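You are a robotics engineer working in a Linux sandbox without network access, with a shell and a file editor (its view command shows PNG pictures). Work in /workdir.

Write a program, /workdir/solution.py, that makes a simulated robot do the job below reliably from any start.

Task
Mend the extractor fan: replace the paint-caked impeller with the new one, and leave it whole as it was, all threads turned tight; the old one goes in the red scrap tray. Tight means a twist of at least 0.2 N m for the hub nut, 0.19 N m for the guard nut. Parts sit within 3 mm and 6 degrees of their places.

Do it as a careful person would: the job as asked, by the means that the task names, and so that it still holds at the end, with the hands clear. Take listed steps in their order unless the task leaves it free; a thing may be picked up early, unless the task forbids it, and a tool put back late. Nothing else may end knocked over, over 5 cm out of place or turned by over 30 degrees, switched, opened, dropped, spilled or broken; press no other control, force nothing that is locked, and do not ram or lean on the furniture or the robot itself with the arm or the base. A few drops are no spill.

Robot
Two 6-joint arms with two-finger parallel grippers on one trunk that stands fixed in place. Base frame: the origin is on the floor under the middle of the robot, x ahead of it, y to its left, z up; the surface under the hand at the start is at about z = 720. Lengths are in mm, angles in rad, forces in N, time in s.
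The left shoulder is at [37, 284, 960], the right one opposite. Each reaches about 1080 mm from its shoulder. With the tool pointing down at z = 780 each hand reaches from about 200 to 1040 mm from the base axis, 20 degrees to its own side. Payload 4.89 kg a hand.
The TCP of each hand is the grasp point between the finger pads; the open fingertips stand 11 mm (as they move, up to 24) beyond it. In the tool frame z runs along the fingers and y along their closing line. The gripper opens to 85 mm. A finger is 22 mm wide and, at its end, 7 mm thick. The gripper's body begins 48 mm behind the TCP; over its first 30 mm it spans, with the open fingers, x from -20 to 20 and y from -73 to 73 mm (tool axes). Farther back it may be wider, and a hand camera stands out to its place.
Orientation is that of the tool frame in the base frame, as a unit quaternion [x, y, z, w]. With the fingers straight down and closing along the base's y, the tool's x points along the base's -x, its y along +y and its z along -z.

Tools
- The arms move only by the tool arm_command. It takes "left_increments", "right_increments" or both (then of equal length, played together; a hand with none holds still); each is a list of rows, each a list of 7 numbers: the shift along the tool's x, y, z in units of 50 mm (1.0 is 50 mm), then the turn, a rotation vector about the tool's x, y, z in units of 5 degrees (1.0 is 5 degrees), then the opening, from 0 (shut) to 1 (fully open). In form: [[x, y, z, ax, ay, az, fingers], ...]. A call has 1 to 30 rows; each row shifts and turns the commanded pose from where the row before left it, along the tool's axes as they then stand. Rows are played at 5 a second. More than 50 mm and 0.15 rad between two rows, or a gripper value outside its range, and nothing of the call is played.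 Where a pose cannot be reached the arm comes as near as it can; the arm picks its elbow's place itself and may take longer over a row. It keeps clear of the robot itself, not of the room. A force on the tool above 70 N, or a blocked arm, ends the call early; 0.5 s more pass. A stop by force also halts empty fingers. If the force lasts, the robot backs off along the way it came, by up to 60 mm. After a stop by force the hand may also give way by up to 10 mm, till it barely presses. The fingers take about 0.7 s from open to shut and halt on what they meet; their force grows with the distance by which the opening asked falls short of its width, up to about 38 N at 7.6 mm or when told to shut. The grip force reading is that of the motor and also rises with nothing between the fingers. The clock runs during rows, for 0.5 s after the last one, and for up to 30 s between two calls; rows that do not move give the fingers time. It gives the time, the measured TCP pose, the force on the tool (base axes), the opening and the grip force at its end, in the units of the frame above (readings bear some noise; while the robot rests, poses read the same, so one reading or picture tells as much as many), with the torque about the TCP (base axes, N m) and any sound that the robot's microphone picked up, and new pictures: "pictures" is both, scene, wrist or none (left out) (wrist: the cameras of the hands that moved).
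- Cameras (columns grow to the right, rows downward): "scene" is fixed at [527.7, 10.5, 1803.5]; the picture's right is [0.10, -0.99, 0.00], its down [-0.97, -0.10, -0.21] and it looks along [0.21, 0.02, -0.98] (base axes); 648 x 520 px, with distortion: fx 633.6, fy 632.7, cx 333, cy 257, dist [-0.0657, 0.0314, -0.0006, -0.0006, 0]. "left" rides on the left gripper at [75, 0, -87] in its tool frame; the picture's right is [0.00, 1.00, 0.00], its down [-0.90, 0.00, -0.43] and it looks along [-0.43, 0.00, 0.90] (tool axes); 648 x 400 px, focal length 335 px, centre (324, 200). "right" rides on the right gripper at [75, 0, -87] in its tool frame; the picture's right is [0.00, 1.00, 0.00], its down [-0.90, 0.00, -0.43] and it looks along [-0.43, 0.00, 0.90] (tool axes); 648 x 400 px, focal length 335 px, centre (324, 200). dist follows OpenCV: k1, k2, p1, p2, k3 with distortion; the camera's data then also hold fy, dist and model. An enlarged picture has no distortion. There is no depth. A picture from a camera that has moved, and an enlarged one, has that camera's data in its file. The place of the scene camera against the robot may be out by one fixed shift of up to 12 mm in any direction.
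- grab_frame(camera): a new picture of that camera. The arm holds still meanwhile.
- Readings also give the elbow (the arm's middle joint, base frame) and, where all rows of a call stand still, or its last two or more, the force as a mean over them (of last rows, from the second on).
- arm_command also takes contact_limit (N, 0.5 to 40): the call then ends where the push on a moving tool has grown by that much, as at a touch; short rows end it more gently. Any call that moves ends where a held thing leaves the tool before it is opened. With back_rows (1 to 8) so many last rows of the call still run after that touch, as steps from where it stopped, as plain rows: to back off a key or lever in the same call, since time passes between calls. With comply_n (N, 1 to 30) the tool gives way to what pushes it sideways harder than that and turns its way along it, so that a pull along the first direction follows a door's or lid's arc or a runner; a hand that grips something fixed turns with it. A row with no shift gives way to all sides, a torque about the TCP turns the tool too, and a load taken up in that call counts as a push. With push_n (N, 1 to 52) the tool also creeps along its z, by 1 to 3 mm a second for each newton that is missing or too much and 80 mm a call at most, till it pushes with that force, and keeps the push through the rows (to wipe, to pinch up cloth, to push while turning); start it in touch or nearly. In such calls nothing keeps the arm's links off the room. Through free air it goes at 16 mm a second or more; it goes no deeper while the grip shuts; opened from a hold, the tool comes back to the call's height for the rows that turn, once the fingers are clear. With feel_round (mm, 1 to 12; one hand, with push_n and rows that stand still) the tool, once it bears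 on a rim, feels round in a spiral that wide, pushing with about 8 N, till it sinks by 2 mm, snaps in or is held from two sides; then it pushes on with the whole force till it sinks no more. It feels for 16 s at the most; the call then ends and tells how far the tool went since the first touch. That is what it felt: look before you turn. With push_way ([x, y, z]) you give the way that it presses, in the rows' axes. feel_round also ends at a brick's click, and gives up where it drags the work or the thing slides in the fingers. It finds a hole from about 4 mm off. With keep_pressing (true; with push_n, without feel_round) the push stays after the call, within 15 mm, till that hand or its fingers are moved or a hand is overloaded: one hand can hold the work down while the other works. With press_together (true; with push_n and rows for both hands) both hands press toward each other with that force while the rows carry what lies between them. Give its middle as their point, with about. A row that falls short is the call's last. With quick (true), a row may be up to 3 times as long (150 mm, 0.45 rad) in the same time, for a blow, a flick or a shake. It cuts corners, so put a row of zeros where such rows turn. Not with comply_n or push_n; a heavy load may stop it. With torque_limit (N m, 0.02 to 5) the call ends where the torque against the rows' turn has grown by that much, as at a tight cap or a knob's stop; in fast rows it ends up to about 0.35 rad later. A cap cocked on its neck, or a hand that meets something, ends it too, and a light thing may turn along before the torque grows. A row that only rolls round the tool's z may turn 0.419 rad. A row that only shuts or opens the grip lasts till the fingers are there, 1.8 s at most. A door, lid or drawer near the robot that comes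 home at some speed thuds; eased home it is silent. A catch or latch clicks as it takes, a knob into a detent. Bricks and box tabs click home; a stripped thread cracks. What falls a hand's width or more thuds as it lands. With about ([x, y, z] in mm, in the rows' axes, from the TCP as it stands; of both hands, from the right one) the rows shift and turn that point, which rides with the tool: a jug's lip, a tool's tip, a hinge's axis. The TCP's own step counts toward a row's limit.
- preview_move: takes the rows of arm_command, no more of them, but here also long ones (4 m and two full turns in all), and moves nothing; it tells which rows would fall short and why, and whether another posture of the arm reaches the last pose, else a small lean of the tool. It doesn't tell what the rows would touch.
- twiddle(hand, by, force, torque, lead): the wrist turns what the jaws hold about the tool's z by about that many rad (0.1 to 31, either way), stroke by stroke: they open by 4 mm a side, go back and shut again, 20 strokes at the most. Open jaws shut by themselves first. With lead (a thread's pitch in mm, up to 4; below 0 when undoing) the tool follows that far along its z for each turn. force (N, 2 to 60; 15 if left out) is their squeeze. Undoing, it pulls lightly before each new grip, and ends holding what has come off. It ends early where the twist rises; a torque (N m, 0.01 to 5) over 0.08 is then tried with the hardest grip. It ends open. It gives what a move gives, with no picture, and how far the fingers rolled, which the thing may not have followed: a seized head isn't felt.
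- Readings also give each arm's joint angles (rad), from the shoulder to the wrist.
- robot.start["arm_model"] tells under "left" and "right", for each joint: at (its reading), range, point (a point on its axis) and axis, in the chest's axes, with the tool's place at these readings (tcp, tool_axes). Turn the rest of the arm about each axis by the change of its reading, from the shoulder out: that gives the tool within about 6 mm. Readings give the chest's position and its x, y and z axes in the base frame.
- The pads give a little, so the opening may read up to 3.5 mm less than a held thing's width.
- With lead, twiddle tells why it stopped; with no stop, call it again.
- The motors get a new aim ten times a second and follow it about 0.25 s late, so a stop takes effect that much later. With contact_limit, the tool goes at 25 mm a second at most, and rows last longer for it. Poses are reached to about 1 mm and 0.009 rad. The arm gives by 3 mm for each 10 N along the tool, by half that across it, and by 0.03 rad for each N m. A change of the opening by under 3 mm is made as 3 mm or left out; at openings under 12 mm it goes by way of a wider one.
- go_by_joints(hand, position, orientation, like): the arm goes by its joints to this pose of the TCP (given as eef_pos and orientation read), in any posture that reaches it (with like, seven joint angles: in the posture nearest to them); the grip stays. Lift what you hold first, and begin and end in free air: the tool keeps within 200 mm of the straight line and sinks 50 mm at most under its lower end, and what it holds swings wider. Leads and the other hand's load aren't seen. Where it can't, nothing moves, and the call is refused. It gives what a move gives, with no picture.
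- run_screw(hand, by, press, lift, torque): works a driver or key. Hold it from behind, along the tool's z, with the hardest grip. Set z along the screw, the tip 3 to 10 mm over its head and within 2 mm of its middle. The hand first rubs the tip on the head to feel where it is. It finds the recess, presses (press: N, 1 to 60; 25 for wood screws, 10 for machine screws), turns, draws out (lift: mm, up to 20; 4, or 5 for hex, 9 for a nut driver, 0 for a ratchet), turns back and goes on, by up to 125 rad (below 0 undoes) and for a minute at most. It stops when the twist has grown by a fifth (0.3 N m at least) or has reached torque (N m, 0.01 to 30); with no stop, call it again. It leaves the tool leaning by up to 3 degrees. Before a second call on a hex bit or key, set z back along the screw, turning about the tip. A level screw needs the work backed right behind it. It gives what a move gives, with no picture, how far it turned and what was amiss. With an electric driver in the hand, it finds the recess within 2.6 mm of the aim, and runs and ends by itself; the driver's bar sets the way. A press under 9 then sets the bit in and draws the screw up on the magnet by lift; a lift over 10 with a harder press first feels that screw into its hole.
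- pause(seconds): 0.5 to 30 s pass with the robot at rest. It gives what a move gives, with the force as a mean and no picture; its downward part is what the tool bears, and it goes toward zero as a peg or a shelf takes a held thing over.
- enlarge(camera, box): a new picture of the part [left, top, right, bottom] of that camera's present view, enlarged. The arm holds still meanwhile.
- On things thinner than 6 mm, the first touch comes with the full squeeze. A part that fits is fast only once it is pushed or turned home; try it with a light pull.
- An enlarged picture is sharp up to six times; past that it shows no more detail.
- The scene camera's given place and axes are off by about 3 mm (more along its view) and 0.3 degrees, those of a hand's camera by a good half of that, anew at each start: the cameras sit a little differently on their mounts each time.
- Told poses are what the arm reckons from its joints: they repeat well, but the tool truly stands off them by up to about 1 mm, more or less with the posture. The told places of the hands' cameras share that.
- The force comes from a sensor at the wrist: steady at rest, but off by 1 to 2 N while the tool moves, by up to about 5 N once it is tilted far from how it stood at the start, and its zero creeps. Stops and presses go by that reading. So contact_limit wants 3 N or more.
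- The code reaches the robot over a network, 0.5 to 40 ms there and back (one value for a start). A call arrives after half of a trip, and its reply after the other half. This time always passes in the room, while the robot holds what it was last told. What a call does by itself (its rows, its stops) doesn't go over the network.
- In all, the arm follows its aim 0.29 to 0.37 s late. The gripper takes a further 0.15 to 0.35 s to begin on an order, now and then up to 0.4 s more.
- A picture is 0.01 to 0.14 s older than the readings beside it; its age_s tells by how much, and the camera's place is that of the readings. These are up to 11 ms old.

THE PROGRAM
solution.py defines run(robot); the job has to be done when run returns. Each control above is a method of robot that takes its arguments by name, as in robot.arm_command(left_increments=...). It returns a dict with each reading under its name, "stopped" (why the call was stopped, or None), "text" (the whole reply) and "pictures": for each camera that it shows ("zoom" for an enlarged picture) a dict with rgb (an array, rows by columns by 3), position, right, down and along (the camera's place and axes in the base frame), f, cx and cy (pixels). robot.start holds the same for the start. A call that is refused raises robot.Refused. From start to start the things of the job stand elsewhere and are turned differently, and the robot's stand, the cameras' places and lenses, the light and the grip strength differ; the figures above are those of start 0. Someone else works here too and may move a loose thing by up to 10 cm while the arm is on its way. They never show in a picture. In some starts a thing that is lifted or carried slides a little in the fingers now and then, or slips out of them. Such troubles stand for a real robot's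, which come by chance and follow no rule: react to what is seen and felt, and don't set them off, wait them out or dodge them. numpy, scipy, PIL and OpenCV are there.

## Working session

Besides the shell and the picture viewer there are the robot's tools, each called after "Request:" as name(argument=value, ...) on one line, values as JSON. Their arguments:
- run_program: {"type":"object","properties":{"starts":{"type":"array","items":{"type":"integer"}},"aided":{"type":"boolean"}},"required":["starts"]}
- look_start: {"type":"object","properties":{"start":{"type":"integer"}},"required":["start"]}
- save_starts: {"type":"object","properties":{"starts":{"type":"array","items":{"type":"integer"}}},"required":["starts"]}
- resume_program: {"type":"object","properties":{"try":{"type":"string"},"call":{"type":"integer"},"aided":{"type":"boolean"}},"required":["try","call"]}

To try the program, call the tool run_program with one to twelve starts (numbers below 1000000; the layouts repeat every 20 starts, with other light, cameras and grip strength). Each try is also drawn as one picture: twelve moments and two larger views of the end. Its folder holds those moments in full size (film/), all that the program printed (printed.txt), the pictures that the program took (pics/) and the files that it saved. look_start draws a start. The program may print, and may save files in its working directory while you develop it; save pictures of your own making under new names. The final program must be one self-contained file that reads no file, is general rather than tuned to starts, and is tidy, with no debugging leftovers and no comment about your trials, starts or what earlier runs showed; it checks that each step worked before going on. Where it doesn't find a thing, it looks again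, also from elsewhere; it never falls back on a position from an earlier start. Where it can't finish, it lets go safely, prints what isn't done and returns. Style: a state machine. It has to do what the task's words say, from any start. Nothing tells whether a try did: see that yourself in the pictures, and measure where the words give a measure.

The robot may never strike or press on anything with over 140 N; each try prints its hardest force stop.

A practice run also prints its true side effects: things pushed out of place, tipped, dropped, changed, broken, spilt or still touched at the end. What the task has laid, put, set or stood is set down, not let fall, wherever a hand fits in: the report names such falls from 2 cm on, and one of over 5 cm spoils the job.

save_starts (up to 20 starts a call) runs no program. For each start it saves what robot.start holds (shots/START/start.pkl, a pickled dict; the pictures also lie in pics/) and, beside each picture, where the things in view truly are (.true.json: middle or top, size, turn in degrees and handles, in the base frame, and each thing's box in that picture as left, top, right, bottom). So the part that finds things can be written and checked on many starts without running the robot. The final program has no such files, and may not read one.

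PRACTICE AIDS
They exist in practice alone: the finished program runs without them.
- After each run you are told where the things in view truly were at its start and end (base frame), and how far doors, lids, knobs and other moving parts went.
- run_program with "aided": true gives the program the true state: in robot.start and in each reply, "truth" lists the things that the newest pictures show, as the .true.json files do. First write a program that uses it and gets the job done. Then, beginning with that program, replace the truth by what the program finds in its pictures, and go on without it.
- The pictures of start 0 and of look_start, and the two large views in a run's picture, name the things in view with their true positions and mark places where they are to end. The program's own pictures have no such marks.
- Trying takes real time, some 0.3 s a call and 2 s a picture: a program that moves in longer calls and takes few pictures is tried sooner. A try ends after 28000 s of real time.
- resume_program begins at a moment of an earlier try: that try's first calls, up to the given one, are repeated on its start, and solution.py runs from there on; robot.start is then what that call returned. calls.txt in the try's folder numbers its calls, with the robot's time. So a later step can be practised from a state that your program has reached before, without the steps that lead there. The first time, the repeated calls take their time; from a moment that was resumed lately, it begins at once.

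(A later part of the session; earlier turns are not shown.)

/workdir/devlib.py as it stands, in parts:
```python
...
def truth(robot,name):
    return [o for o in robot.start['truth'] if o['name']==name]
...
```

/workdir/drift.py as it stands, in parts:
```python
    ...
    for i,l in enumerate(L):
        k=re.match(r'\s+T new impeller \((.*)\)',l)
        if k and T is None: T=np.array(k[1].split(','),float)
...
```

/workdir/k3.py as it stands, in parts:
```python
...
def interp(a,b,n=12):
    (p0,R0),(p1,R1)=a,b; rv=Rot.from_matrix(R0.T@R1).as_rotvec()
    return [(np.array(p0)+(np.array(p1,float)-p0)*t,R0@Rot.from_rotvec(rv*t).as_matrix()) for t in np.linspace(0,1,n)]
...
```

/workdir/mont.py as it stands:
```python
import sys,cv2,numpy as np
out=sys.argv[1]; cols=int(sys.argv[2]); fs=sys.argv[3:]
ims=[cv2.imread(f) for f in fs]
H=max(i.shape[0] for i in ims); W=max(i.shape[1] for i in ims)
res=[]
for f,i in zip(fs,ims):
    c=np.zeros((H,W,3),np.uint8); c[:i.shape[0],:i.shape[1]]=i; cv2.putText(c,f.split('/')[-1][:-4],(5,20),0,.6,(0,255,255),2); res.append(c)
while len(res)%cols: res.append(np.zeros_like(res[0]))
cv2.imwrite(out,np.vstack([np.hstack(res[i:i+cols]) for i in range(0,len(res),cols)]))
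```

```bash
cd /workdir; python3 mont.py my/m1.png 3 runs/018_start32/{l0,l1,l2a,l2b,l2c,l6,l7,l8,r0}.png runs/017_start7/{l0,l1,r0}.png; python3 -c "
import cv2
i=cv2.imread('/workdir/my/m1.png'); cv2.imwrite('/workdir/my/m1.png',cv2.resize(i,None,fx=.8,fy=.8,interpolation=cv2.INTER_AREA))"
```

```text
(no output)
```

View /workdir/my/m1.png

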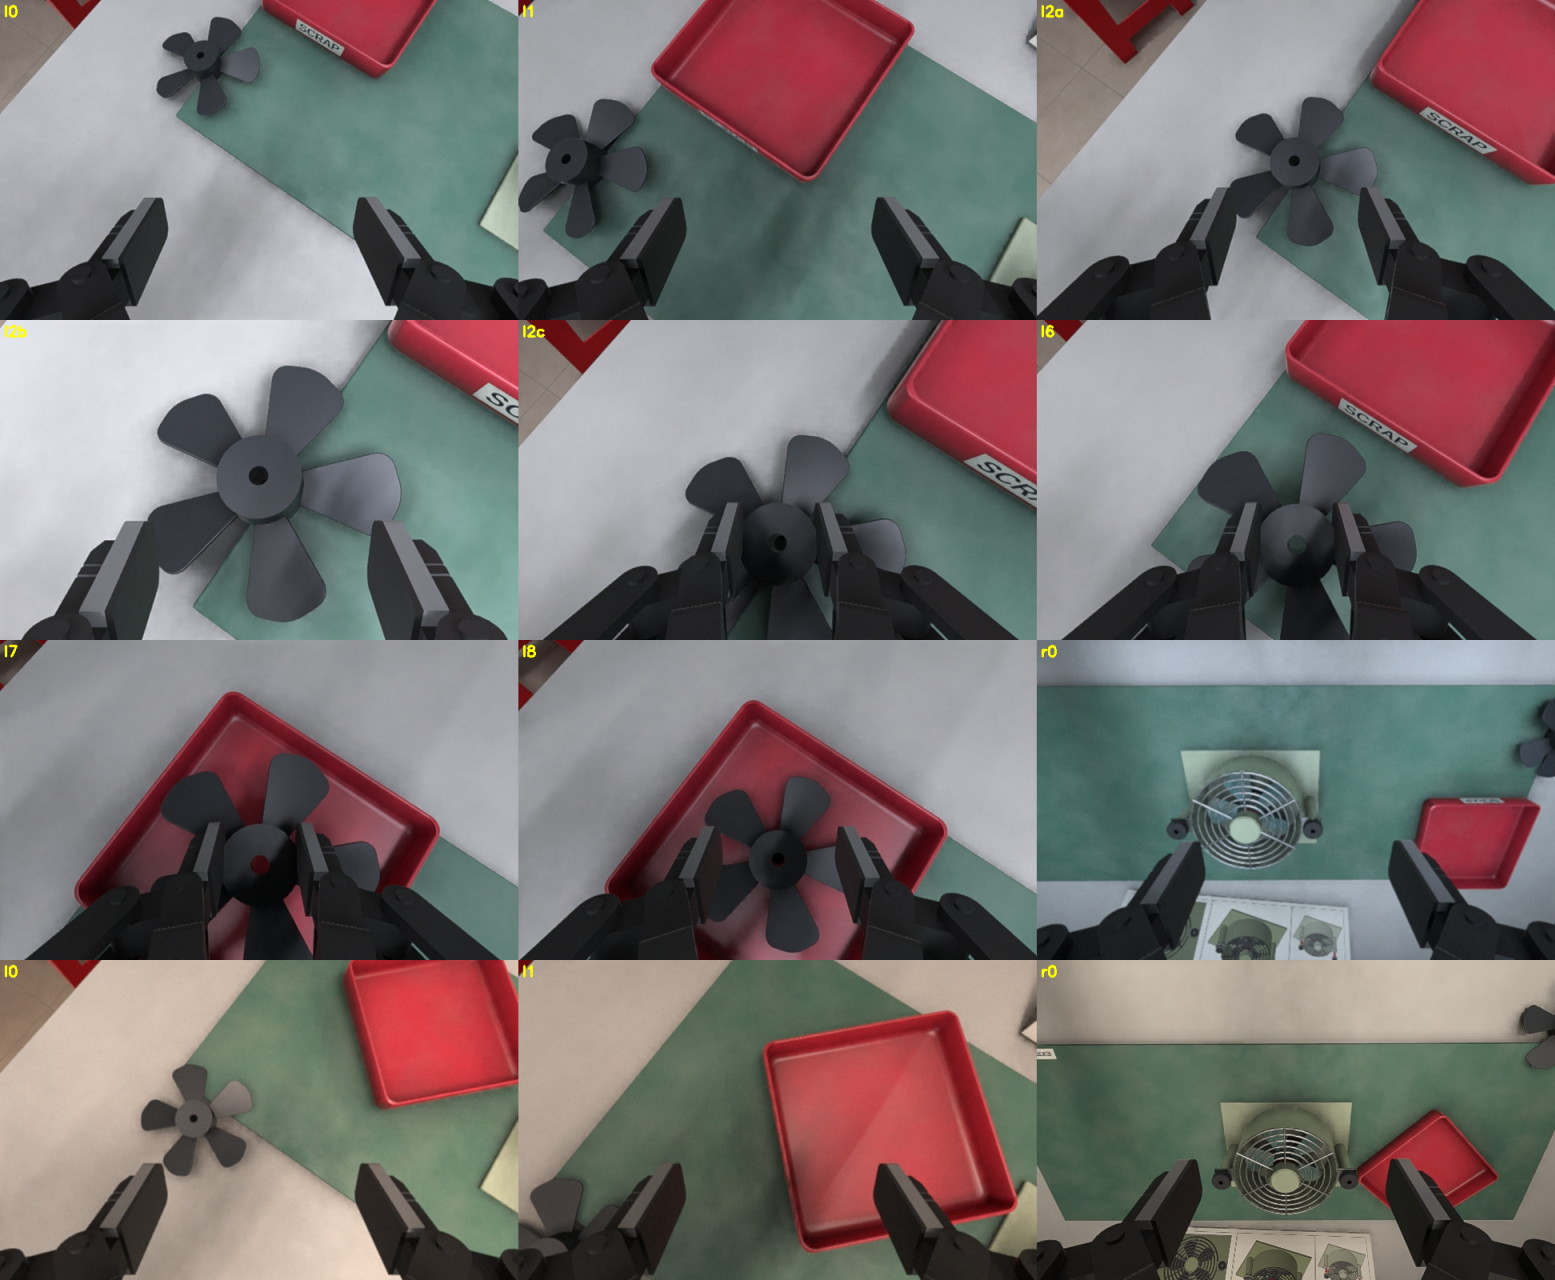

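```bash
cd /workdir; cat > ortho.py <<'E'
import pickle,cv2,numpy as np,os
def load(n):
    p=pickle.load(open(n+'.pkl','rb'))
    if 'rgb' not in p: p['rgb']=cv2.imread(n+'.png')[:,:,::-1].copy()
    return p
def ortho(p,c,half,res,grid=10,gain=1):
    n=int(2*half/res); a=(np.arange(n)-n/2+.5)*res
    X=np.stack([c[0]+a[:,None]+0*a[None],c[1]+a[None]+0*a[:,None],np.full((n,n),c[2])],-1)-p['position']
    z=X@p['along']; u=X@p['right']/z*p['f']+p['cx']-.5; v=X@p['down']/z*p['f']+p['cy']-.5
    im=cv2.remap(p['rgb'][:,:,::-1],u.astype('f4'),v.astype('f4'),cv2.INTER_CUBIC)
    im=np.clip(im*float(gain),0,255).astype('u1')
    for k in np.arange(-(half//grid)*grid,half,grid):
        i=int(round(k/res+n/2-.5))
        if 0<=i<n: im[i,::4]=(0,255,255) if k else (0,0,255); im[::4,i]=(0,255,255) if k else (0,0,255)
    return im
E
python3 - <<'E'
from ortho import *
p=load('runs/008_start4/d1'); print({k:v for k,v in p.items() if k!='rgb'})
import subprocess; print(subprocess.getoutput('grep "T paint" runs/008_start4/printed.txt | tail -1'))
E
```

```text
{'position': array([654.5,  25.5, 961.3]), 'right': array([3.0e-04, 1.0e+00, 3.1e-03]), 'down': array([ 1.0e+00, -3.0e-04,  8.5e-03]), 'along': array([ 0.0085,  0.0031, -1.    ]), 'f': 677.1, 'cx': 328.0, 'cy': 200.0, 'age_s': 0.025}
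      T paint-caked impeller [656.0, 22.0, 740.0] -90.0 0 [728.0, 752.0]
```

```bash
cd /workdir; python3 - <<'E'
from ortho import *
a=ortho(load('runs/008_start4/d1'),[656,25.4,735],70,.16)
b=ortho(load('runs/006_start4/a5'),[775,-145,845],105,.24)
cv2.imwrite('my/a.png',np.hstack([a,b]))
p=load('runs/006_start4/a5'); print(p['position'],p['f'],p['cx'],p['cy'])
E
```

```text
[ 701.6 -144.5  963. ] 335.2 324.0 200.0
```

View /workdir/my/a.png

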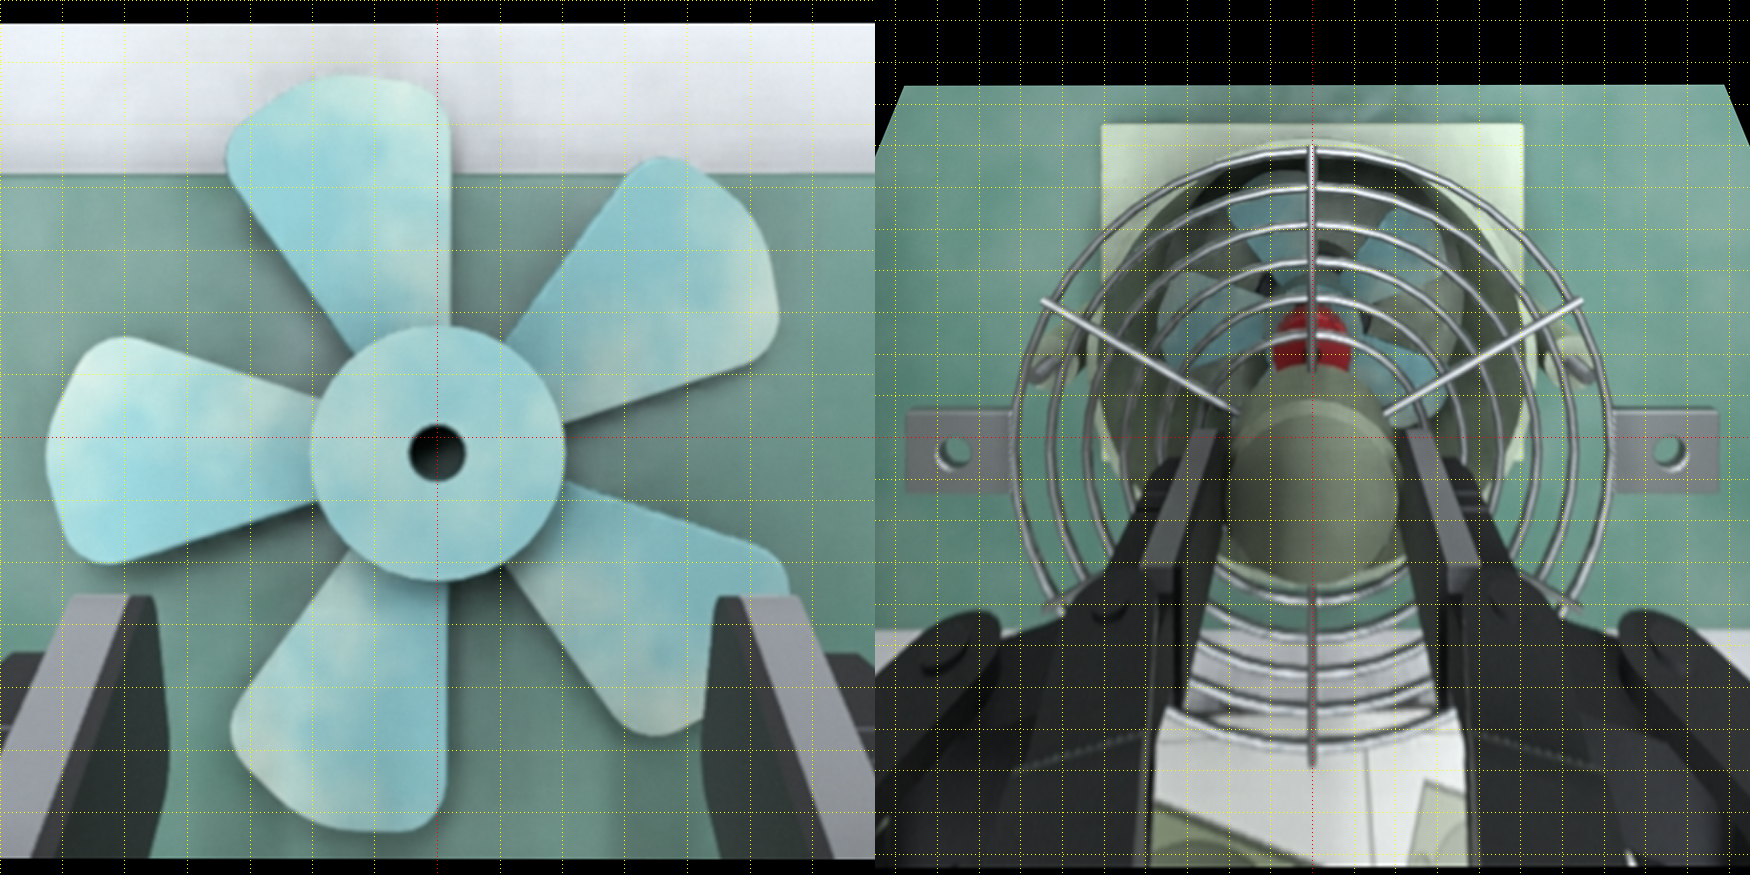

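```bash
mkdir -p /workdir/src; cd /workdir; cat > src/a_geometry.py <<'E'
import cv2
import numpy as np
from scipy.optimize import least_squares
from scipy.spatial.transform import Rotation

# ---------------------------------------------------------------------------------------------
# Geometry. Poses are 4 x 4 matrices; lengths are in mm and angles in degrees.
# ---------------------------------------------------------------------------------------------

inv = np.linalg.inv


def shift(x=0.0, y=0.0, z=0.0):
    pose = np.eye(4)
    pose[:3, 3] = x, y, z
    return pose


def turn(x=0.0, y=0.0, z=0.0):
    pose = np.eye(4)
    pose[:3, :3] = Rotation.from_rotvec([x, y, z], degrees=True).as_matrix()
    return pose


def nudge(six):
    return shift(*six[:3]) @ turn(*six[3:])


def place(pose):
    return pose[:3, 3].copy()


def rotvec(pose):
    return Rotation.from_matrix(pose[:3, :3]).as_rotvec(degrees=True)


def heading(pose):
    return np.degrees(np.arctan2(pose[1, 0], pose[0, 0]))


def tilt(pose):
    return np.degrees(np.arccos(np.clip(pose[2, 2], -1, 1)))


def level(pose):
    return shift(*place(pose)) @ turn(z=heading(pose))


def apply(pose, points):
    return np.asarray(points, float) @ pose[:3, :3].T + pose[:3, 3]


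def apart(a, b):
    """Distance between two poses as seen from above."""
    return np.hypot(*(a[:2, 3] - b[:2, 3]))


def wrap(angle, period=360.0):
    return (angle + period / 2) % period - period / 2


def unit(vectors):
    return vectors / np.maximum(np.linalg.norm(vectors, axis=-1, keepdims=True), 1e-9)


E
cat > src/b_shapes.py <<'E'
# ---------------------------------------------------------------------------------------------
# Shapes. Each part has its origin under its middle, on what it stands on.
# ---------------------------------------------------------------------------------------------

STUD_SPAN = 86.0
PLATE_HALF, PLATE_TOP = 80.0, 4.0
RING_TOP, STUD_TOP = 74.0, 83.0
MOTOR_TOP, SHAFT_TOP = 28.0, 59.0
TAB_TOP, BOSS_TOP = 3.0, 18.0
NUT_TOP, HUB_TOP = 16.0, 24.0
TRAY_FLOOR, TRAY_TOP = 4.0, 30.0


def circle(radius, z, count, x=0.0):
    """Edge points as rows of place and direction."""
    angle = np.linspace(0, 2 * np.pi, count, endpoint=False)
    cos, sin, zero = np.cos(angle), np.sin(angle), np.zeros(count)
    return np.column_stack([x + radius * cos, radius * sin, zero + z, -sin, cos, zero])


def chain(corners, spacing):
    corners = np.array(corners, float)
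    rows = []
    for start, end in zip(corners, corners[1:]):
        count = max(1, round(np.linalg.norm(end - start) / spacing))
        rows += [[*(start + (end - start) * (i + 0.5) / count), *unit(end - start)]
                 for i in range(count)]
    return np.array(rows)


def moved(pose, edges):
    return np.hstack([apply(pose, edges[:, :3]), edges[:, 3:] @ pose[:3, :3].T])


def repeated(edges, count):
    return np.vstack([moved(turn(z=360 * i / count), edges) for i in range(count)])


class Shape:
    """The edges of a part, and upright cylinders (x, radius, top) of it that may hide them."""

    def __init__(self, edges, period, solids=()):
        self.edges = np.vstack(edges)
        self.period = period
        self.solids = solids
        self.radius = np.hypot(*self.edges[:, :2].T).max()

    def shown_to(self, eye):
        points = self.edges[:, :3]
        ray = eye - points
        shown = np.ones(len(points), bool)
        for x, radius, top in self.solids:
            rise = np.clip((top - points[:, 2]) / np.maximum(ray[:, 2], 1), 0, 1)
            path = points[:, :2] + np.linspace(0, 1, 12)[:, None, None] * rise[:, None] * ray[:, :2]
            inside = (np.linalg.norm(path - [x, 0], axis=2) < radius).any(axis=0)
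            shown &= ~(inside & (points[:, 2] < top - 2))
        return shown


def blade_edges():
    half = [(20, 8.5), (49.5, 18), (52, 18.2), (55, 17.4), (58.3, 14.4), (60.7, 8.8), (62, 2)]
    outline = half + [(u, -v) for u, v in reversed(half)]
    return repeated(chain([(u, v, 7.5 + 0.32 * v) for u, v in outline], 6), 5)


def square_edges(half, z, corner, spacing):
    return repeated(chain([(half, corner - half, z), (half, half - corner, z)], spacing), 4)


def nut_edges(radius):
    return np.vstack([circle(3.0, NUT_TOP, 24), circle(radius, NUT_TOP, 36)])


def on_studs(edges, z):
    return repeated(moved(shift(STUD_SPAN, 0, z), edges), 2)


PLATE_EDGES = square_edges(PLATE_HALF, PLATE_TOP, 3, 6)
TAB_EDGES = np.vstack([circle(4.0, TAB_TOP, 20),
                       chain([(-10, 10, TAB_TOP), (12, 10, TAB_TOP), (12, -10, TAB_TOP),
                              (-10, -10, TAB_TOP)], 4)])


def housing_solids(ring, post, top):
    return [(0, ring, top), (STUD_SPAN, post, top), (-STUD_SPAN, post, top)]


CLOSED_FAN = Shape([PLATE_EDGES, on_studs(nut_edges(12.0), RING_TOP + TAB_TOP)], 180,
                   housing_solids(76, 16, RING_TOP + 10))
GUARDED_FAN = Shape([PLATE_EDGES], 180, housing_solids(76, 17, RING_TOP + 19))
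OPEN_FAN = Shape([PLATE_EDGES, circle(70, RING_TOP, 50), circle(73, RING_TOP, 50),
                  on_studs(circle(9.5, 0, 24), RING_TOP)], 180, housing_solids(75, 12, RING_TOP))
GUARD = Shape([on_studs(TAB_EDGES, 0), circle(17.5, BOSS_TOP, 40)], 180, [(0, 21, BOSS_TOP)])
GUARD_NUT = Shape([nut_edges(12.0)], None)
HUB_NUT = Shape([nut_edges(13.0)], None)
IMPELLER = Shape([blade_edges(), circle(4.3, HUB_TOP, 24), circle(19, HUB_TOP, 40)], 72,
                 [(0, 20, HUB_TOP)])
TRAY = Shape([square_edges(82.5, TRAY_TOP, 12, 7)], 90)


E
cat > src/c_vision.py <<'E'
# ---------------------------------------------------------------------------------------------
# Vision: a coarse search for a shape on a level plane, then a fit of its edges in the picture.
# ---------------------------------------------------------------------------------------------

BRIGHTNESS_AND_HUE = np.array([[1 / 3, 1 / 3, 1 / 3], [0.8, -0.8, 0], [0, -0.8, 0.8]], np.float32)


def finger_reach(gap):
    """How far the fingertips stand beyond the TCP at this opening."""
    return np.interp(gap, [0, 26, 38, 47, 60, 85], [24.3, 23.8, 22.8, 21.4, 18.9, 11])


class View:
    """A hand camera's picture, with the camera's pose and a mask of what the fingers hide."""

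    def __init__(self, picture, tool, gap, trim):
        self.rgb = np.asarray(picture["rgb"], np.float32)
        self.image = cv2.GaussianBlur(self.rgb @ BRIGHTNESS_AND_HUE.T, (0, 0), 0.8)
        self.focal = picture["f"]
        self.centre = np.array([picture["cx"], picture["cy"]]) - 0.5
        told = shift(*picture["position"])
        axes = np.column_stack([picture[name] for name in ("right", "down", "along")])
        told[:3, :3] = Rotation.from_matrix(axes).as_matrix()
        self.tool = tool
        self.camera = tool @ trim @ inv(tool) @ told
        self.world = inv(self.camera)
        self.open = np.ones(self.rgb.shape[:2], np.float32)
        tip, half = finger_reach(gap), gap / 2
        for side in (1, -1):
            self.cover(tool, [(12, half - 1, tip + 1), (12, half + 9, tip + 1),
                              (12, half - 1, tip - 42), (12, half + 10, tip - 42)], side)
            self.cover(tool, [(9, half, tip - 17), (9, half + 17, tip - 17),
                              (16, half + 22, tip - 42), (16, half, tip - 42)], side)
            self.cover(tool, [(21, half - 4, tip - 36), (21, half + 30, tip - 32),
                              (21, 75, -58), (21, 8, -58)], side)

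    def cover(self, tool, corners, side):
        box = [(sign * x, side * y, z) for x, y, z in corners for sign in (1, -1)]
        hull = cv2.convexHull(self.project(apply(tool, box)).astype(np.int32))
        cv2.fillConvexPoly(self.open, hull, 0)

    def project(self, points):
        local = apply(self.world, points)
        return self.focal * local[..., :2] / np.maximum(local[..., 2:], 1) + self.centre

    @staticmethod
    def sample(image, pixels):
        return cv2.remap(image, pixels.astype(np.float32), None, cv2.INTER_LINEAR)

    def shows(self, pixels):
        return self.sample(self.open, pixels) > 0.99

    def scale(self, points):
        """Pixels to the mm at these points."""
        return self.focal / np.maximum(apply(self.world, points)[..., 2], 1)

    def edge_map(self, centre, count, cell):
        """Edge directions (as doubled angles) on a level grid about centre, and what is in view."""
        steps = (np.arange(2 * count + 1) - count) * cell
        grid = centre + np.stack(np.broadcast_arrays(steps[:, None], steps, 0.0), axis=-1)
        pixels = self.project(grid)
        blur = max(0.5 * cell * self.scale(centre), 0.3)
        flat = self.sample(cv2.GaussianBlur(self.image, (0, 0), blur), pixels)
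        flat /= np.maximum(cv2.blur(flat[..., :1], (5, 5))[..., None], 0) + 25
        dx, dy = (cv2.Sobel(flat, -1, *order, scale=1 / 8) for order in ((0, 1), (1, 0)))
        xx, yy, xy = (dx * dx).sum(-1), (dy * dy).sum(-1), (dx * dy).sum(-1)
        shown = cv2.erode(self.shows(pixels).astype(np.float32), np.ones((3, 3)))
        weight = shown / (xx + yy + 0.02 ** 2)
        return (yy - xx) * weight, -2 * xy * weight, shown


def search(view, shape, near, radius, swing=180):
    """The best level poses of a shape within radius of a pose, turned by swing at the most."""
    cell = float(np.clip(shape.radius / 20, 0.6, 2.0))
    reach, margin = int(radius / cell) + 1, int(shape.radius / cell) + 2
    heights = np.round(shape.edges[:, 2] / 4) * 4
    maps = {h: view.edge_map(place(near) + [0, 0, shape.edges[heights == h, 2].mean()],
                             reach + margin, cell) for h in set(heights)}
    span = min(swing, shape.period / 2) if shape.period else 0
    turns = np.linspace(-span, span, 1 + 2 * round(np.radians(span) * shape.radius / (2.4 * cell)))
    size = 2 * reach + 1
    best, best_heading = np.full((size, size), -1.0), np.zeros((size, size))
    for angle in heading(near) + turns:
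        edges = moved(turn(z=angle), shape.edges)
        doubled = 2 * np.arctan2(edges[:, 4], edges[:, 3])
        total, seen = np.zeros((2, size, size), np.float32)
        shown = shape.shown_to(place(inv(shift(*place(near)) @ turn(z=angle)) @ view.camera))
        corners = np.round(edges[:, :2] / cell).astype(int) + margin
        for (i, j), h, way in zip(corners[shown], heights[shown], doubled[shown]):
            cos, sin, visible = (layer[i:i + size, j:j + size] for layer in maps[h])
            total += cos * np.float32(np.cos(way)) + sin * np.float32(np.sin(way))
            seen += visible
        score = total / np.maximum(seen, 0.6 * shown.sum())
        best_heading[score > best] = angle
        best = np.maximum(best, score)
    found = []
    for _ in range(4):
        i, j = np.unravel_index(best.argmax(), best.shape)
        offset = shift((i - reach) * cell, (j - reach) * cell)
        found.append((best[i, j], offset @ shift(*place(near)) @ turn(z=best_heading[i, j])))
        cv2.circle(best, (int(j), int(i)), max(margin // 2, 3), -1, -1)
    return found


class Edges:
    """Where a view shows the edges of a shape, looked for within reach of a supposed pose."""

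    def __init__(self, view, shape, pose, reach):
        local = shape.edges[shape.shown_to(place(inv(pose) @ view.camera))]
        edges = moved(pose, local)
        pixels, scale = view.project(edges[:, :3]), view.scale(edges[:, :3])
        normal = unit(view.project(edges[:, :3] + 0.1 * edges[:, 3:]) - pixels)[:, ::-1] * [1, -1]
        span = max(reach * np.median(scale), 2.0)
        steps = np.arange(-span - 1, span + 1.01, 0.5)
        lines = pixels[:, None] + steps[:, None] * normal[:, None]
        beside = normal[:, None, ::-1] * [1, -1]
        profile = sum(view.sample(view.image, lines + k * beside) for k in (-1.5, 0, 1.5)) / 3
        slope = np.linalg.norm(profile[:, 2:] - profile[:, :-2], axis=-1)
        strength = slope / (profile[:, 1:-1, 0] + 25)
        peak = (slope[:, 1:-1] >= slope[:, :-2]) & (slope[:, 1:-1] > slope[:, 2:])
        merit = peak * np.sqrt(strength[:, 1:-1]) * np.exp(-(steps[2:-2] / span) ** 2)
        rows, at = np.arange(len(edges)), merit.argmax(axis=1) + 1
        before, top, after = (slope[rows, at + k] for k in (-1, 0, 1))
        fine = 0.25 * (after - before) / np.maximum(2 * top - before - after, 1e-6)
        visible = view.shows(lines).all(axis=1)
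        keep = visible & (merit.max(axis=1) > 0.1)
        self.view, self.visible = view, visible.sum()
        self.points, self.normal, self.scale = local[keep, :3], normal[keep], scale[keep]
        self.pixels = pixels[keep] + (steps[at + 1] + fine)[keep, None] * normal[keep]
        self.noise = np.maximum(0.15, 0.4 / self.scale)

    def misfit(self, pose):
        """How far each edge lies from where this pose puts it, in units of its noise."""
        error = self.view.project(apply(pose, self.points)) - self.pixels
        return (error * self.normal).sum(axis=1) / self.scale / self.noise


def soften(misfit, width):
    """Residuals whose squares level off beyond width, so that stray edges count little."""
    return 0.5 * misfit / np.sqrt(1 + (misfit / width) ** 2)


def fit(views, shape, guess, slack, reaches=(2.5, 1.2, 0.7)):
    """The pose near a guess that suits the views best, and the share of edges that bear it out.

    slack holds the standard deviations of the guess: three shifts, three turns.
    """
    slack, change, pose = np.array(slack, float), np.zeros(6), guess
    for reach in reaches:
        found = [Edges(view, shape, pose, reach) for view in views]

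        def residuals(trial):
            trial_pose = guess @ nudge(trial * slack)
            return np.concatenate([soften(e.misfit(trial_pose), 2 * reach) for e in found] + [trial])

        change = least_squares(residuals, change, method="lm").x
        pose = guess @ nudge(change * slack)
    agreeing = sum((np.abs(edges.misfit(pose)) < 2.5).sum() for edges in found)
    visible = sum(edges.visible for edges in found)
    return pose, agreeing / max(visible, 0.25 * len(shape.edges) * len(views))


E
cat > vt.py <<'E'
import pickle,glob,time,os
for f in ('a_geometry','b_shapes','c_vision'): exec(open(f'/workdir/src/{f}.py').read())
np.set_printoptions(suppress=True,precision=2,linewidth=200)
def load(n,trim=np.eye(4),gap=None):
    p=pickle.load(open(n+'.pkl','rb'))
    if 'rgb' not in p: p['rgb']=cv2.imread(n+'.png')[:,:,::-1].copy()
    if 'tcp' in p: T=shift(*p['tcp']); T[:3,:3]=p['R']
    elif 'tool' in p: T=p['tool']
    else:
        C=shift(*p['position']); C[:3,:3]=Rotation.from_matrix(np.column_stack([p['right'],p['down'],p['along']])).as_matrix()
        M=shift(75,0,-87); M[:3,:3]=Rotation.from_matrix(np.array([[0,1,0],[-.9026,0,-.4305],[-.4305,0,.9026]]).T).as_matrix(); T=C@inv(M)
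    v=View(p,T,p.get('gap',85) if gap is None else gap,p.get('trim',trim)); v.truth={}; v.name=n
    for o in p.get('truth') or []: v.truth.setdefault(o['name'],o)
    return v
def draw(v,items,k=1):
    im=v.rgb[:,:,::-1].copy(); im[v.open<.5]+=(40,0,40); im=np.clip(im,0,255).astype('u1'); im=cv2.resize(im,None,fx=k,fy=k,interpolation=cv2.INTER_CUBIC)
    for sh,pose in items:
        e=sh.edges[sh.shown_to(place(inv(pose)@v.camera))]
        for u in v.project(apply(pose,e[:,:3])): cv2.circle(im,tuple(((u+.5)*k-.5).round().astype(int).tolist()),1,(0,255,255),-1)
    cv2.putText(im,v.name[-18:],(5,16),0,.5,(255,255,0),1)
    return im
def mont(ims,cols,out,k=1):
    ims=list(ims)
    while len(ims)%cols: ims.append(np.zeros_like(ims[0]))
    m=np.vstack([np.hstack(ims[i:i+cols]) for i in range(0,len(ims),cols)])
    cv2.imwrite(out,cv2.resize(m,None,fx=k,fy=k,interpolation=cv2.INTER_AREA) if k!=1 else m)
def six(P): return np.r_[place(P),tilt(P),heading(P)]
E
cat > t1.py <<'E'
from vt import *
ims=[]
for d in sorted(glob.glob('runs/01[78]_*')):
    v=load(d+'/r0'); F=np.array(v.truth['fan housing']['centre']); t=time.time()
    c=search(v,CLOSED_FAN,shift(800,-120,728)@turn(z=-90),250); t=time.time()-t
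    P,q=fit([v],CLOSED_FAN,c[0][1],[5,5,3,.01,.01,3],(4,2,1))
    v1,v2,v3=[load(d+f'/r{i}') for i in (1,2,3)]
    P1,q1=fit([v1],CLOSED_FAN,P,[5,5,3,.01,.01,3]); P2,q2=fit([v1,v2,v3],CLOSED_FAN,P1,[5,5,3,.01,.01,3])
    o=[F[0],F[1],728,0,-90]
    print(d[-7:],'%.1f'%t,np.array([s for s,_ in c]),six(P)-o,'%.2f'%q,six(P1)-o,'%.2f'%q1,six(P2)-o,'%.2f'%q2)
    if len(ims)<6: ims+=[draw(v,[(CLOSED_FAN,P)]),draw(v1,[(CLOSED_FAN,P2)]),draw(v2,[(CLOSED_FAN,P2)])]
mont(ims,3,'my/a.png')
E
python3 t1.py
```

```text
_start0 0.7 [0.73 0.53 0.41 0.39] [ 2.39  0.72 -0.2   0.    0.05] 0.81 [ 2.21  0.32  1.34  0.   -0.08] 0.82 [ 2.11  0.21  1.29  0.   -0.11] 0.79
_start3 0.7 [0.72 0.59 0.58 0.54] [-0.2   1.73 -0.4   0.   -0.2 ] 0.82 [-0.15  1.83 -0.42  0.   -0.2 ] 0.81 [-0.05  1.37 -1.13  0.   -0.13] 0.68
_start7 0.7 [0.72 0.56 0.55 0.52] [ 1.16 -1.38 -0.58  0.    0.2 ] 0.87 [ 0.79 -2.43 -0.4   0.    0.2 ] 0.78 [ 0.85 -2.42 -0.29  0.    0.19] 0.79
start21 0.7 [0.63 0.53 0.53 0.53] [ 32.56  -8.08  -0.61   0.   -24.27] 0.74 [ 33.68  -5.87  -1.23   0.   -23.99] 0.51 [ 33.8   -5.95  -1.44   0.   -23.98] 0.57
start22 0.7 [0.75 0.54 0.41 0.41] [-1.45  1.05 -0.06  0.    0.08] 0.80 [-0.93  0.47 -0.02  0.    0.11] 0.84 [-0.9   0.47  0.01  0.    0.14] 0.82
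start24 0.7 [0.72 0.6  0.6  0.47] [ 2.12 -2.1   1.55  0.    0.13] 0.87 [ 2.12 -2.28  1.9   0.    0.17] 0.78 [ 2.08 -2.31  2.07  0.    0.16] 0.82
start25 0.7 [0.67 0.65 0.61 0.49] [ 0.41 -1.27  3.3   0.    0.02] 0.86 [ 0.14 -1.19  3.46  0.    0.08] 0.80 [ 0.2  -1.19  3.54  0.    0.09] 0.81
start26 0.7 [0.69 0.59 0.57 0.47] [-0.2   2.63  1.11  0.    0.34] 0.87 [-0.83  2.16  1.35  0.    0.36] 0.85 [-0.79  2.18  1.45  0.    0.37] 0.82
start28 0.7 [0.7  0.51 0.43 0.39] [3.17 1.48 0.79 0.   0.01] 0.82 [ 1.85  1.4   2.1   0.   -0.08] 0.76 [ 1.92  1.41  2.16  0.   -0.06] 0.76
start29 0.7 [0.75 0.62 0.6  0.53] [ 1.71  0.74 -2.1   0.    0.13] 0.86 [ 2.14  1.   -2.34  0.    0.06] 0.81 [ 2.18  1.06 -2.22  0.    0.09] 0.81
start30 0.7 [0.75 0.61 0.58 0.5 ] [ 0.52 -0.56  1.76  0.    0.19] 0.85 [0.69 0.01 1.36 0.   0.21] 0.78 [ 0.7  -0.02  1.47  0.    0.21] 0.78
start31 0.7 [0.71 0.61 0.6  0.5 ] [0.24 1.71 1.24 0.   0.28] 0.87 [0.78 1.12 1.79 0.   0.26] 0.84 [0.74 1.1  1.98 0.   0.25] 0.86
start32 0.7 [0.71 0.55 0.38 0.35] [-0.34  0.81 -0.62  0.    0.04] 0.82 [ 0.11  0.62 -0.75  0.    0.15] 0.81 [ 0.17  0.5  -0.5   0.    0.13] 0.77
start35 0.7 [0.69 0.54 0.47 0.41] [-1.25  2.45 -0.95  0.    0.05] 0.81 [-0.8   2.01 -0.79  0.    0.14] 0.80 [-0.96  1.97 -0.68  0.    0.12] 0.79
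start37 0.7 [0.7  0.55 0.43 0.41] [4.95 0.32 1.28 0.   0.06] 0.76 [ 4.1   0.49  1.57  0.   -0.  ] 0.79 [ 4.2   0.5   1.54  0.   -0.  ] 0.78
```

View /workdir/my/a.png

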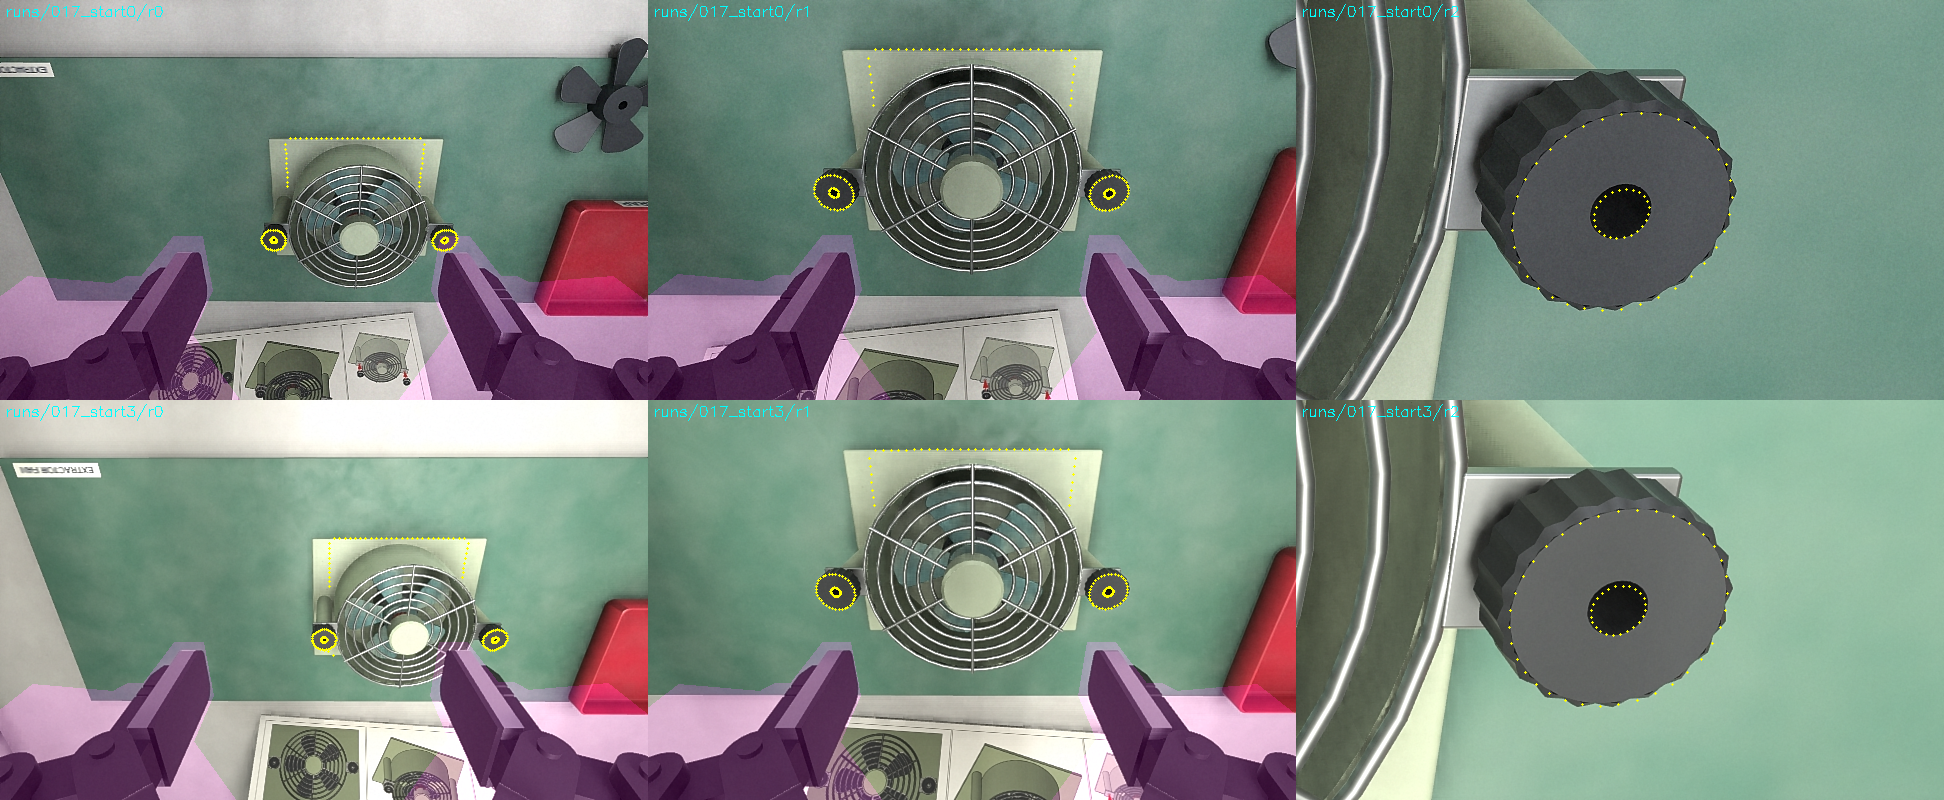

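```bash
cd /workdir; python3 - <<'E'
s=open('src/b_shapes.py').read()
s=s.replace("PLATE_HALF, PLATE_TOP = 80.0, 4.0","PLATE_TOP = 4.0")
s=s.replace('''def square_edges(half, z, corner, spacing):
    return repeated(chain([(half, corner - half, z), (half, half - corner, z)], spacing), 4)
''','''def box_edges(x, y, z, corner):
    return repeated(np.vstack([chain([(x, corner - y, z), (x, y - corner, z)], 6),
                               chain([(x - corner, y, z), (corner - x, y, z)], 6)]), 2)
''')
s=s.replace("square_edges(PLATE_HALF, PLATE_TOP, 3, 6)","box_edges(100, 80, PLATE_TOP, 3)").replace("square_edges(82.5, TRAY_TOP, 12, 7)","box_edges(82.5, 82.5, TRAY_TOP, 12)")
open('src/b_shapes.py','w').write(s)
s=open('src/c_vision.py').read()
a=s.index("            self.cover(tool, [(12, half - 1"); b=s.index("    def cover")
s=s[:a]+'''            self.cover(tool, [(11, half - 1, tip), (11, half + 8, tip),
                              (11, half - 1, tip - 42), (11, half + 8, tip - 42)], side)
            self.cover(tool, [(7, half, tip - 17), (7, half + 14, tip - 17),
                              (7, half + 16, tip - 42), (7, half, tip - 42)], side)
            self.cover(tool, [(15, half - 1, tip - 42), (15, half + 20, tip - 39),
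                              (15, 65, -62), (15, 12 + half / 2, -62)], side)

'''+s[b:]
open('src/c_vision.py','w').write(s)
E
python3 t1.py; python3 - <<'E'
import os; os.chdir('/workdir')
from vt import *
mont([draw(load(n,gap=g),[]) for n,g in [('runs/017_start0/r1',None),('runs/017_start0/r4',None),('runs/017_start0/r7',None),('runs/008_start4/a0',26.5),('runs/006_start4/a5',40),('runs/018_start21/l4',None)]],3,'my/a.png',.8)
E
```

```text
_start0 0.8 [0.87 0.47 0.33 0.33] [ 2.19  1.14  0.31  0.   -0.03] 0.95 [ 2.26  0.29  1.24  0.   -0.06] 0.88 [ 2.15  0.19  1.22  0.   -0.11] 0.82
_start3 0.8 [0.85 0.5  0.46 0.44] [-0.04  1.95 -0.76  0.   -0.2 ] 0.93 [-0.11  1.79 -0.49  0.   -0.19] 0.87 [-0.06  1.43 -1.06  0.   -0.15] 0.72
_start7 0.8 [0.82 0.52 0.46 0.38] [ 1.4  -1.4  -0.92  0.    0.17] 0.94 [ 0.86 -2.46 -0.52  0.    0.19] 0.88 [ 0.88 -2.43 -0.36  0.    0.2 ] 0.83
start21 0.8 [0.71 0.5  0.46 0.45] [ 0.36 -0.19 -6.2   0.    0.22] 0.95 [ 0.11  0.01 -4.8   0.    0.14] 0.93 [ 0.16 -0.01 -4.78  0.    0.1 ] 0.86
start22 0.8 [0.87 0.5  0.39 0.37] [-1.28  1.08 -0.44  0.    0.1 ] 0.95 [-0.91  0.43 -0.07  0.    0.14] 0.89 [-0.89  0.44 -0.02  0.    0.14] 0.85
start24 0.8 [0.85 0.52 0.52 0.51] [ 2.33 -2.12  0.96  0.    0.14] 0.96 [ 2.17 -2.3   1.81  0.    0.17] 0.89 [ 2.14 -2.31  1.96  0.    0.17] 0.91
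start25 0.8 [0.8  0.54 0.54 0.46] [ 0.59 -1.28  2.78  0.    0.02] 0.96 [ 0.19 -1.19  3.38  0.    0.08] 0.90 [ 0.24 -1.18  3.45  0.    0.09] 0.86
start26 0.8 [0.83 0.55 0.53 0.45] [0.02 2.67 0.59 0.   0.36] 0.96 [-0.67  2.05  1.08  0.    0.35] 0.91 [-0.74  2.18  1.36  0.    0.37] 0.87
start28 0.8 [0.77 0.43 0.37 0.32] [ 2.9   1.95  1.72  0.   -0.19] 0.95 [ 2.07  1.27  1.77  0.   -0.11] 0.85 [ 2.01  1.37  2.01  0.   -0.07] 0.83
start29 0.9 [0.87 0.54 0.54 0.45] [ 1.79  0.83 -2.53  0.    0.09] 0.95 [ 2.15  1.   -2.4   0.    0.08] 0.92 [ 2.16  1.07 -2.28  0.    0.1 ] 0.85
start30 0.8 [0.87 0.54 0.53 0.42] [ 0.86 -0.73  0.97  0.    0.21] 0.96 [ 0.96 -0.27  0.79  0.    0.15] 0.81 [ 0.75 -0.01  1.4   0.    0.2 ] 0.84
start31 0.8 [0.83 0.57 0.52 0.45] [0.39 1.82 0.76 0.   0.26] 0.96 [0.8  1.11 1.71 0.   0.25] 0.90 [0.78 1.02 1.89 0.   0.23] 0.88
start32 0.8 [0.81 0.48 0.41 0.33] [-0.04  0.28 -1.03  0.    0.11] 0.89 [ 0.13  0.61 -0.83  0.    0.13] 0.90 [ 0.16  0.54 -0.6   0.    0.11] 0.80
start35 0.8 [0.81 0.45 0.41 0.37] [-1.15  2.57 -1.4   0.    0.13] 0.96 [-0.74  2.   -0.91  0.    0.16] 0.88 [-0.88  1.96 -0.8   0.    0.14] 0.83
start37 0.8 [0.86 0.49 0.41 0.37] [ 5.22  0.29  0.57  0.   -0.02] 0.94 [ 4.35  0.35  1.15  0.   -0.03] 0.87 [4.27 0.47 1.43 0.   0.  ] 0.84
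```

View /workdir/my/a.png

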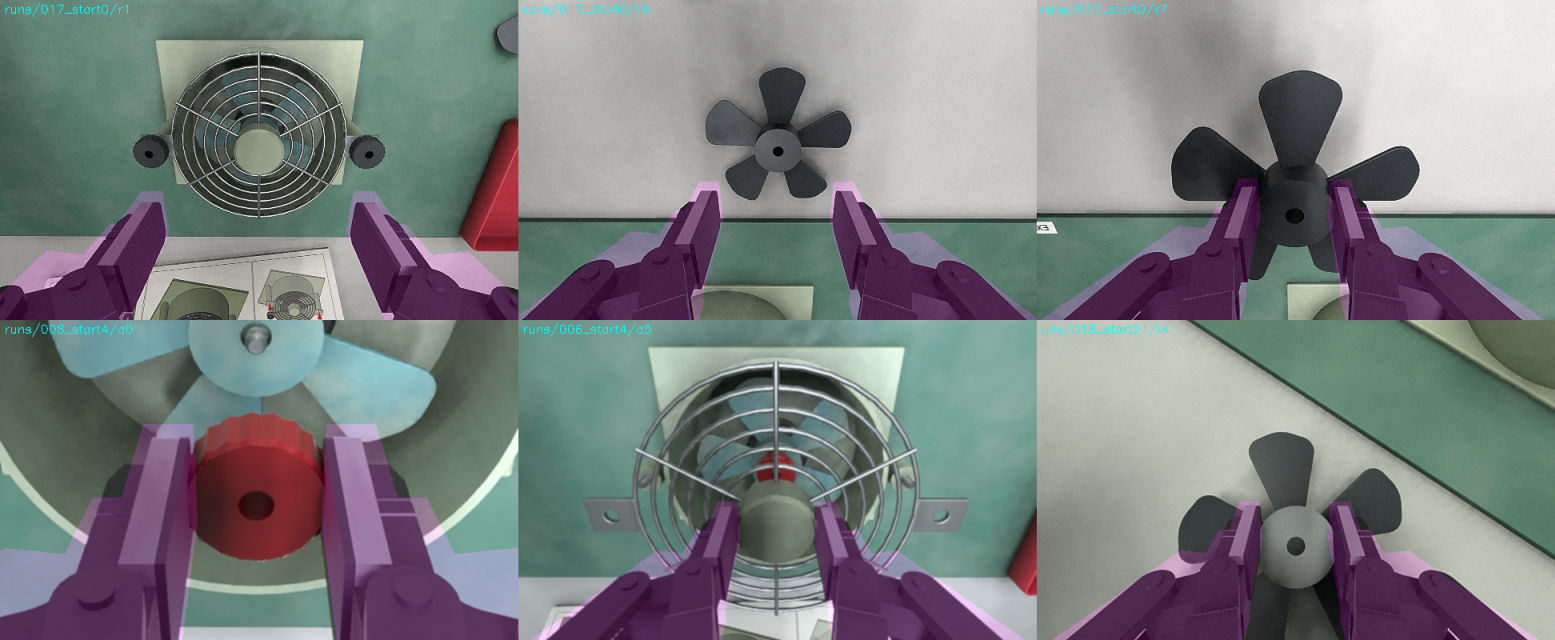

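```bash
cd /workdir; sed -i 's/(7, half, tip - 17), (7, half + 14, tip - 17)/(7, half, tip - 11), (7, half + 14, tip - 11)/' src/c_vision.py; cat > t2.py <<'E'
from vt import *
def hubpose(o):
    a=np.radians(o['yaw']); c=o['centre']; return shift(c[0]-3.4*np.cos(a),c[1]-3.4*np.sin(a),c[2]-12)@turn(z=o['yaw'])
def mk(z0,sl):
    half = [(20, 8.5), (49.5, 18), (52, 18.2), (55, 17.4), (58.3, 14.4), (60.7, 8.8), (62, 2)]
    outline = half + [(u, -v) for u, v in reversed(half)]
    return Shape([repeated(chain([(u, v, z0 + sl * v) for u, v in outline], 6), 5), circle(4.3, HUB_TOP, 24), circle(19, HUB_TOP, 40)], 72,[(0, 20, HUB_TOP)])
vs=[]
for d in sorted(glob.glob('runs/01[78]_*'))[:6]:
    v=load(d+'/r5'); P=hubpose(v.truth['new impeller']); c=search(v,IMPELLER,P,10); P,q=fit([v],IMPELLER,c[0][1],[3,3,4,.01,.01,3]); vs.append((v,P))
for z0 in (5,6,7,8,9):
    print(z0,[round(np.mean([fit([v],mk(z0,sl),P,[3,3,4,.01,.01,3])[1] for v,P in vs]),2) for sl in (.22,.27,.32,.37,.42)])
v,P=vs[0]; E=Edges(v,IMPELLER,P,1.5)
m=E.misfit(P)*E.noise; r=np.hypot(*E.points[:,:2].T)
for lo,hi in ((0,5),(18,19.5)): print(lo,np.median(m[(r>lo)&(r<hi)]))
mont([draw(v,[(IMPELLER,P)]) for v,P in vs[:3]],3,'my/a.png')
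E
python3 t2.py
```

```text
5 [np.float64(0.61), np.float64(0.69), np.float64(0.63), np.float64(0.65), np.float64(0.69)]
6 [np.float64(0.62), np.float64(0.7), np.float64(0.6), np.float64(0.68), np.float64(0.71)]
7 [np.float64(0.81), np.float64(0.75), np.float64(0.72), np.float64(0.78), np.float64(0.75)]
8 [np.float64(0.85), np.float64(0.86), np.float64(0.82), np.float64(0.77), np.float64(0.71)]
9 [np.float64(0.88), np.float64(0.93), np.float64(0.92), np.float64(0.84), np.float64(0.72)]
0 0.04118157777210941
18 -0.039941442014769395
```

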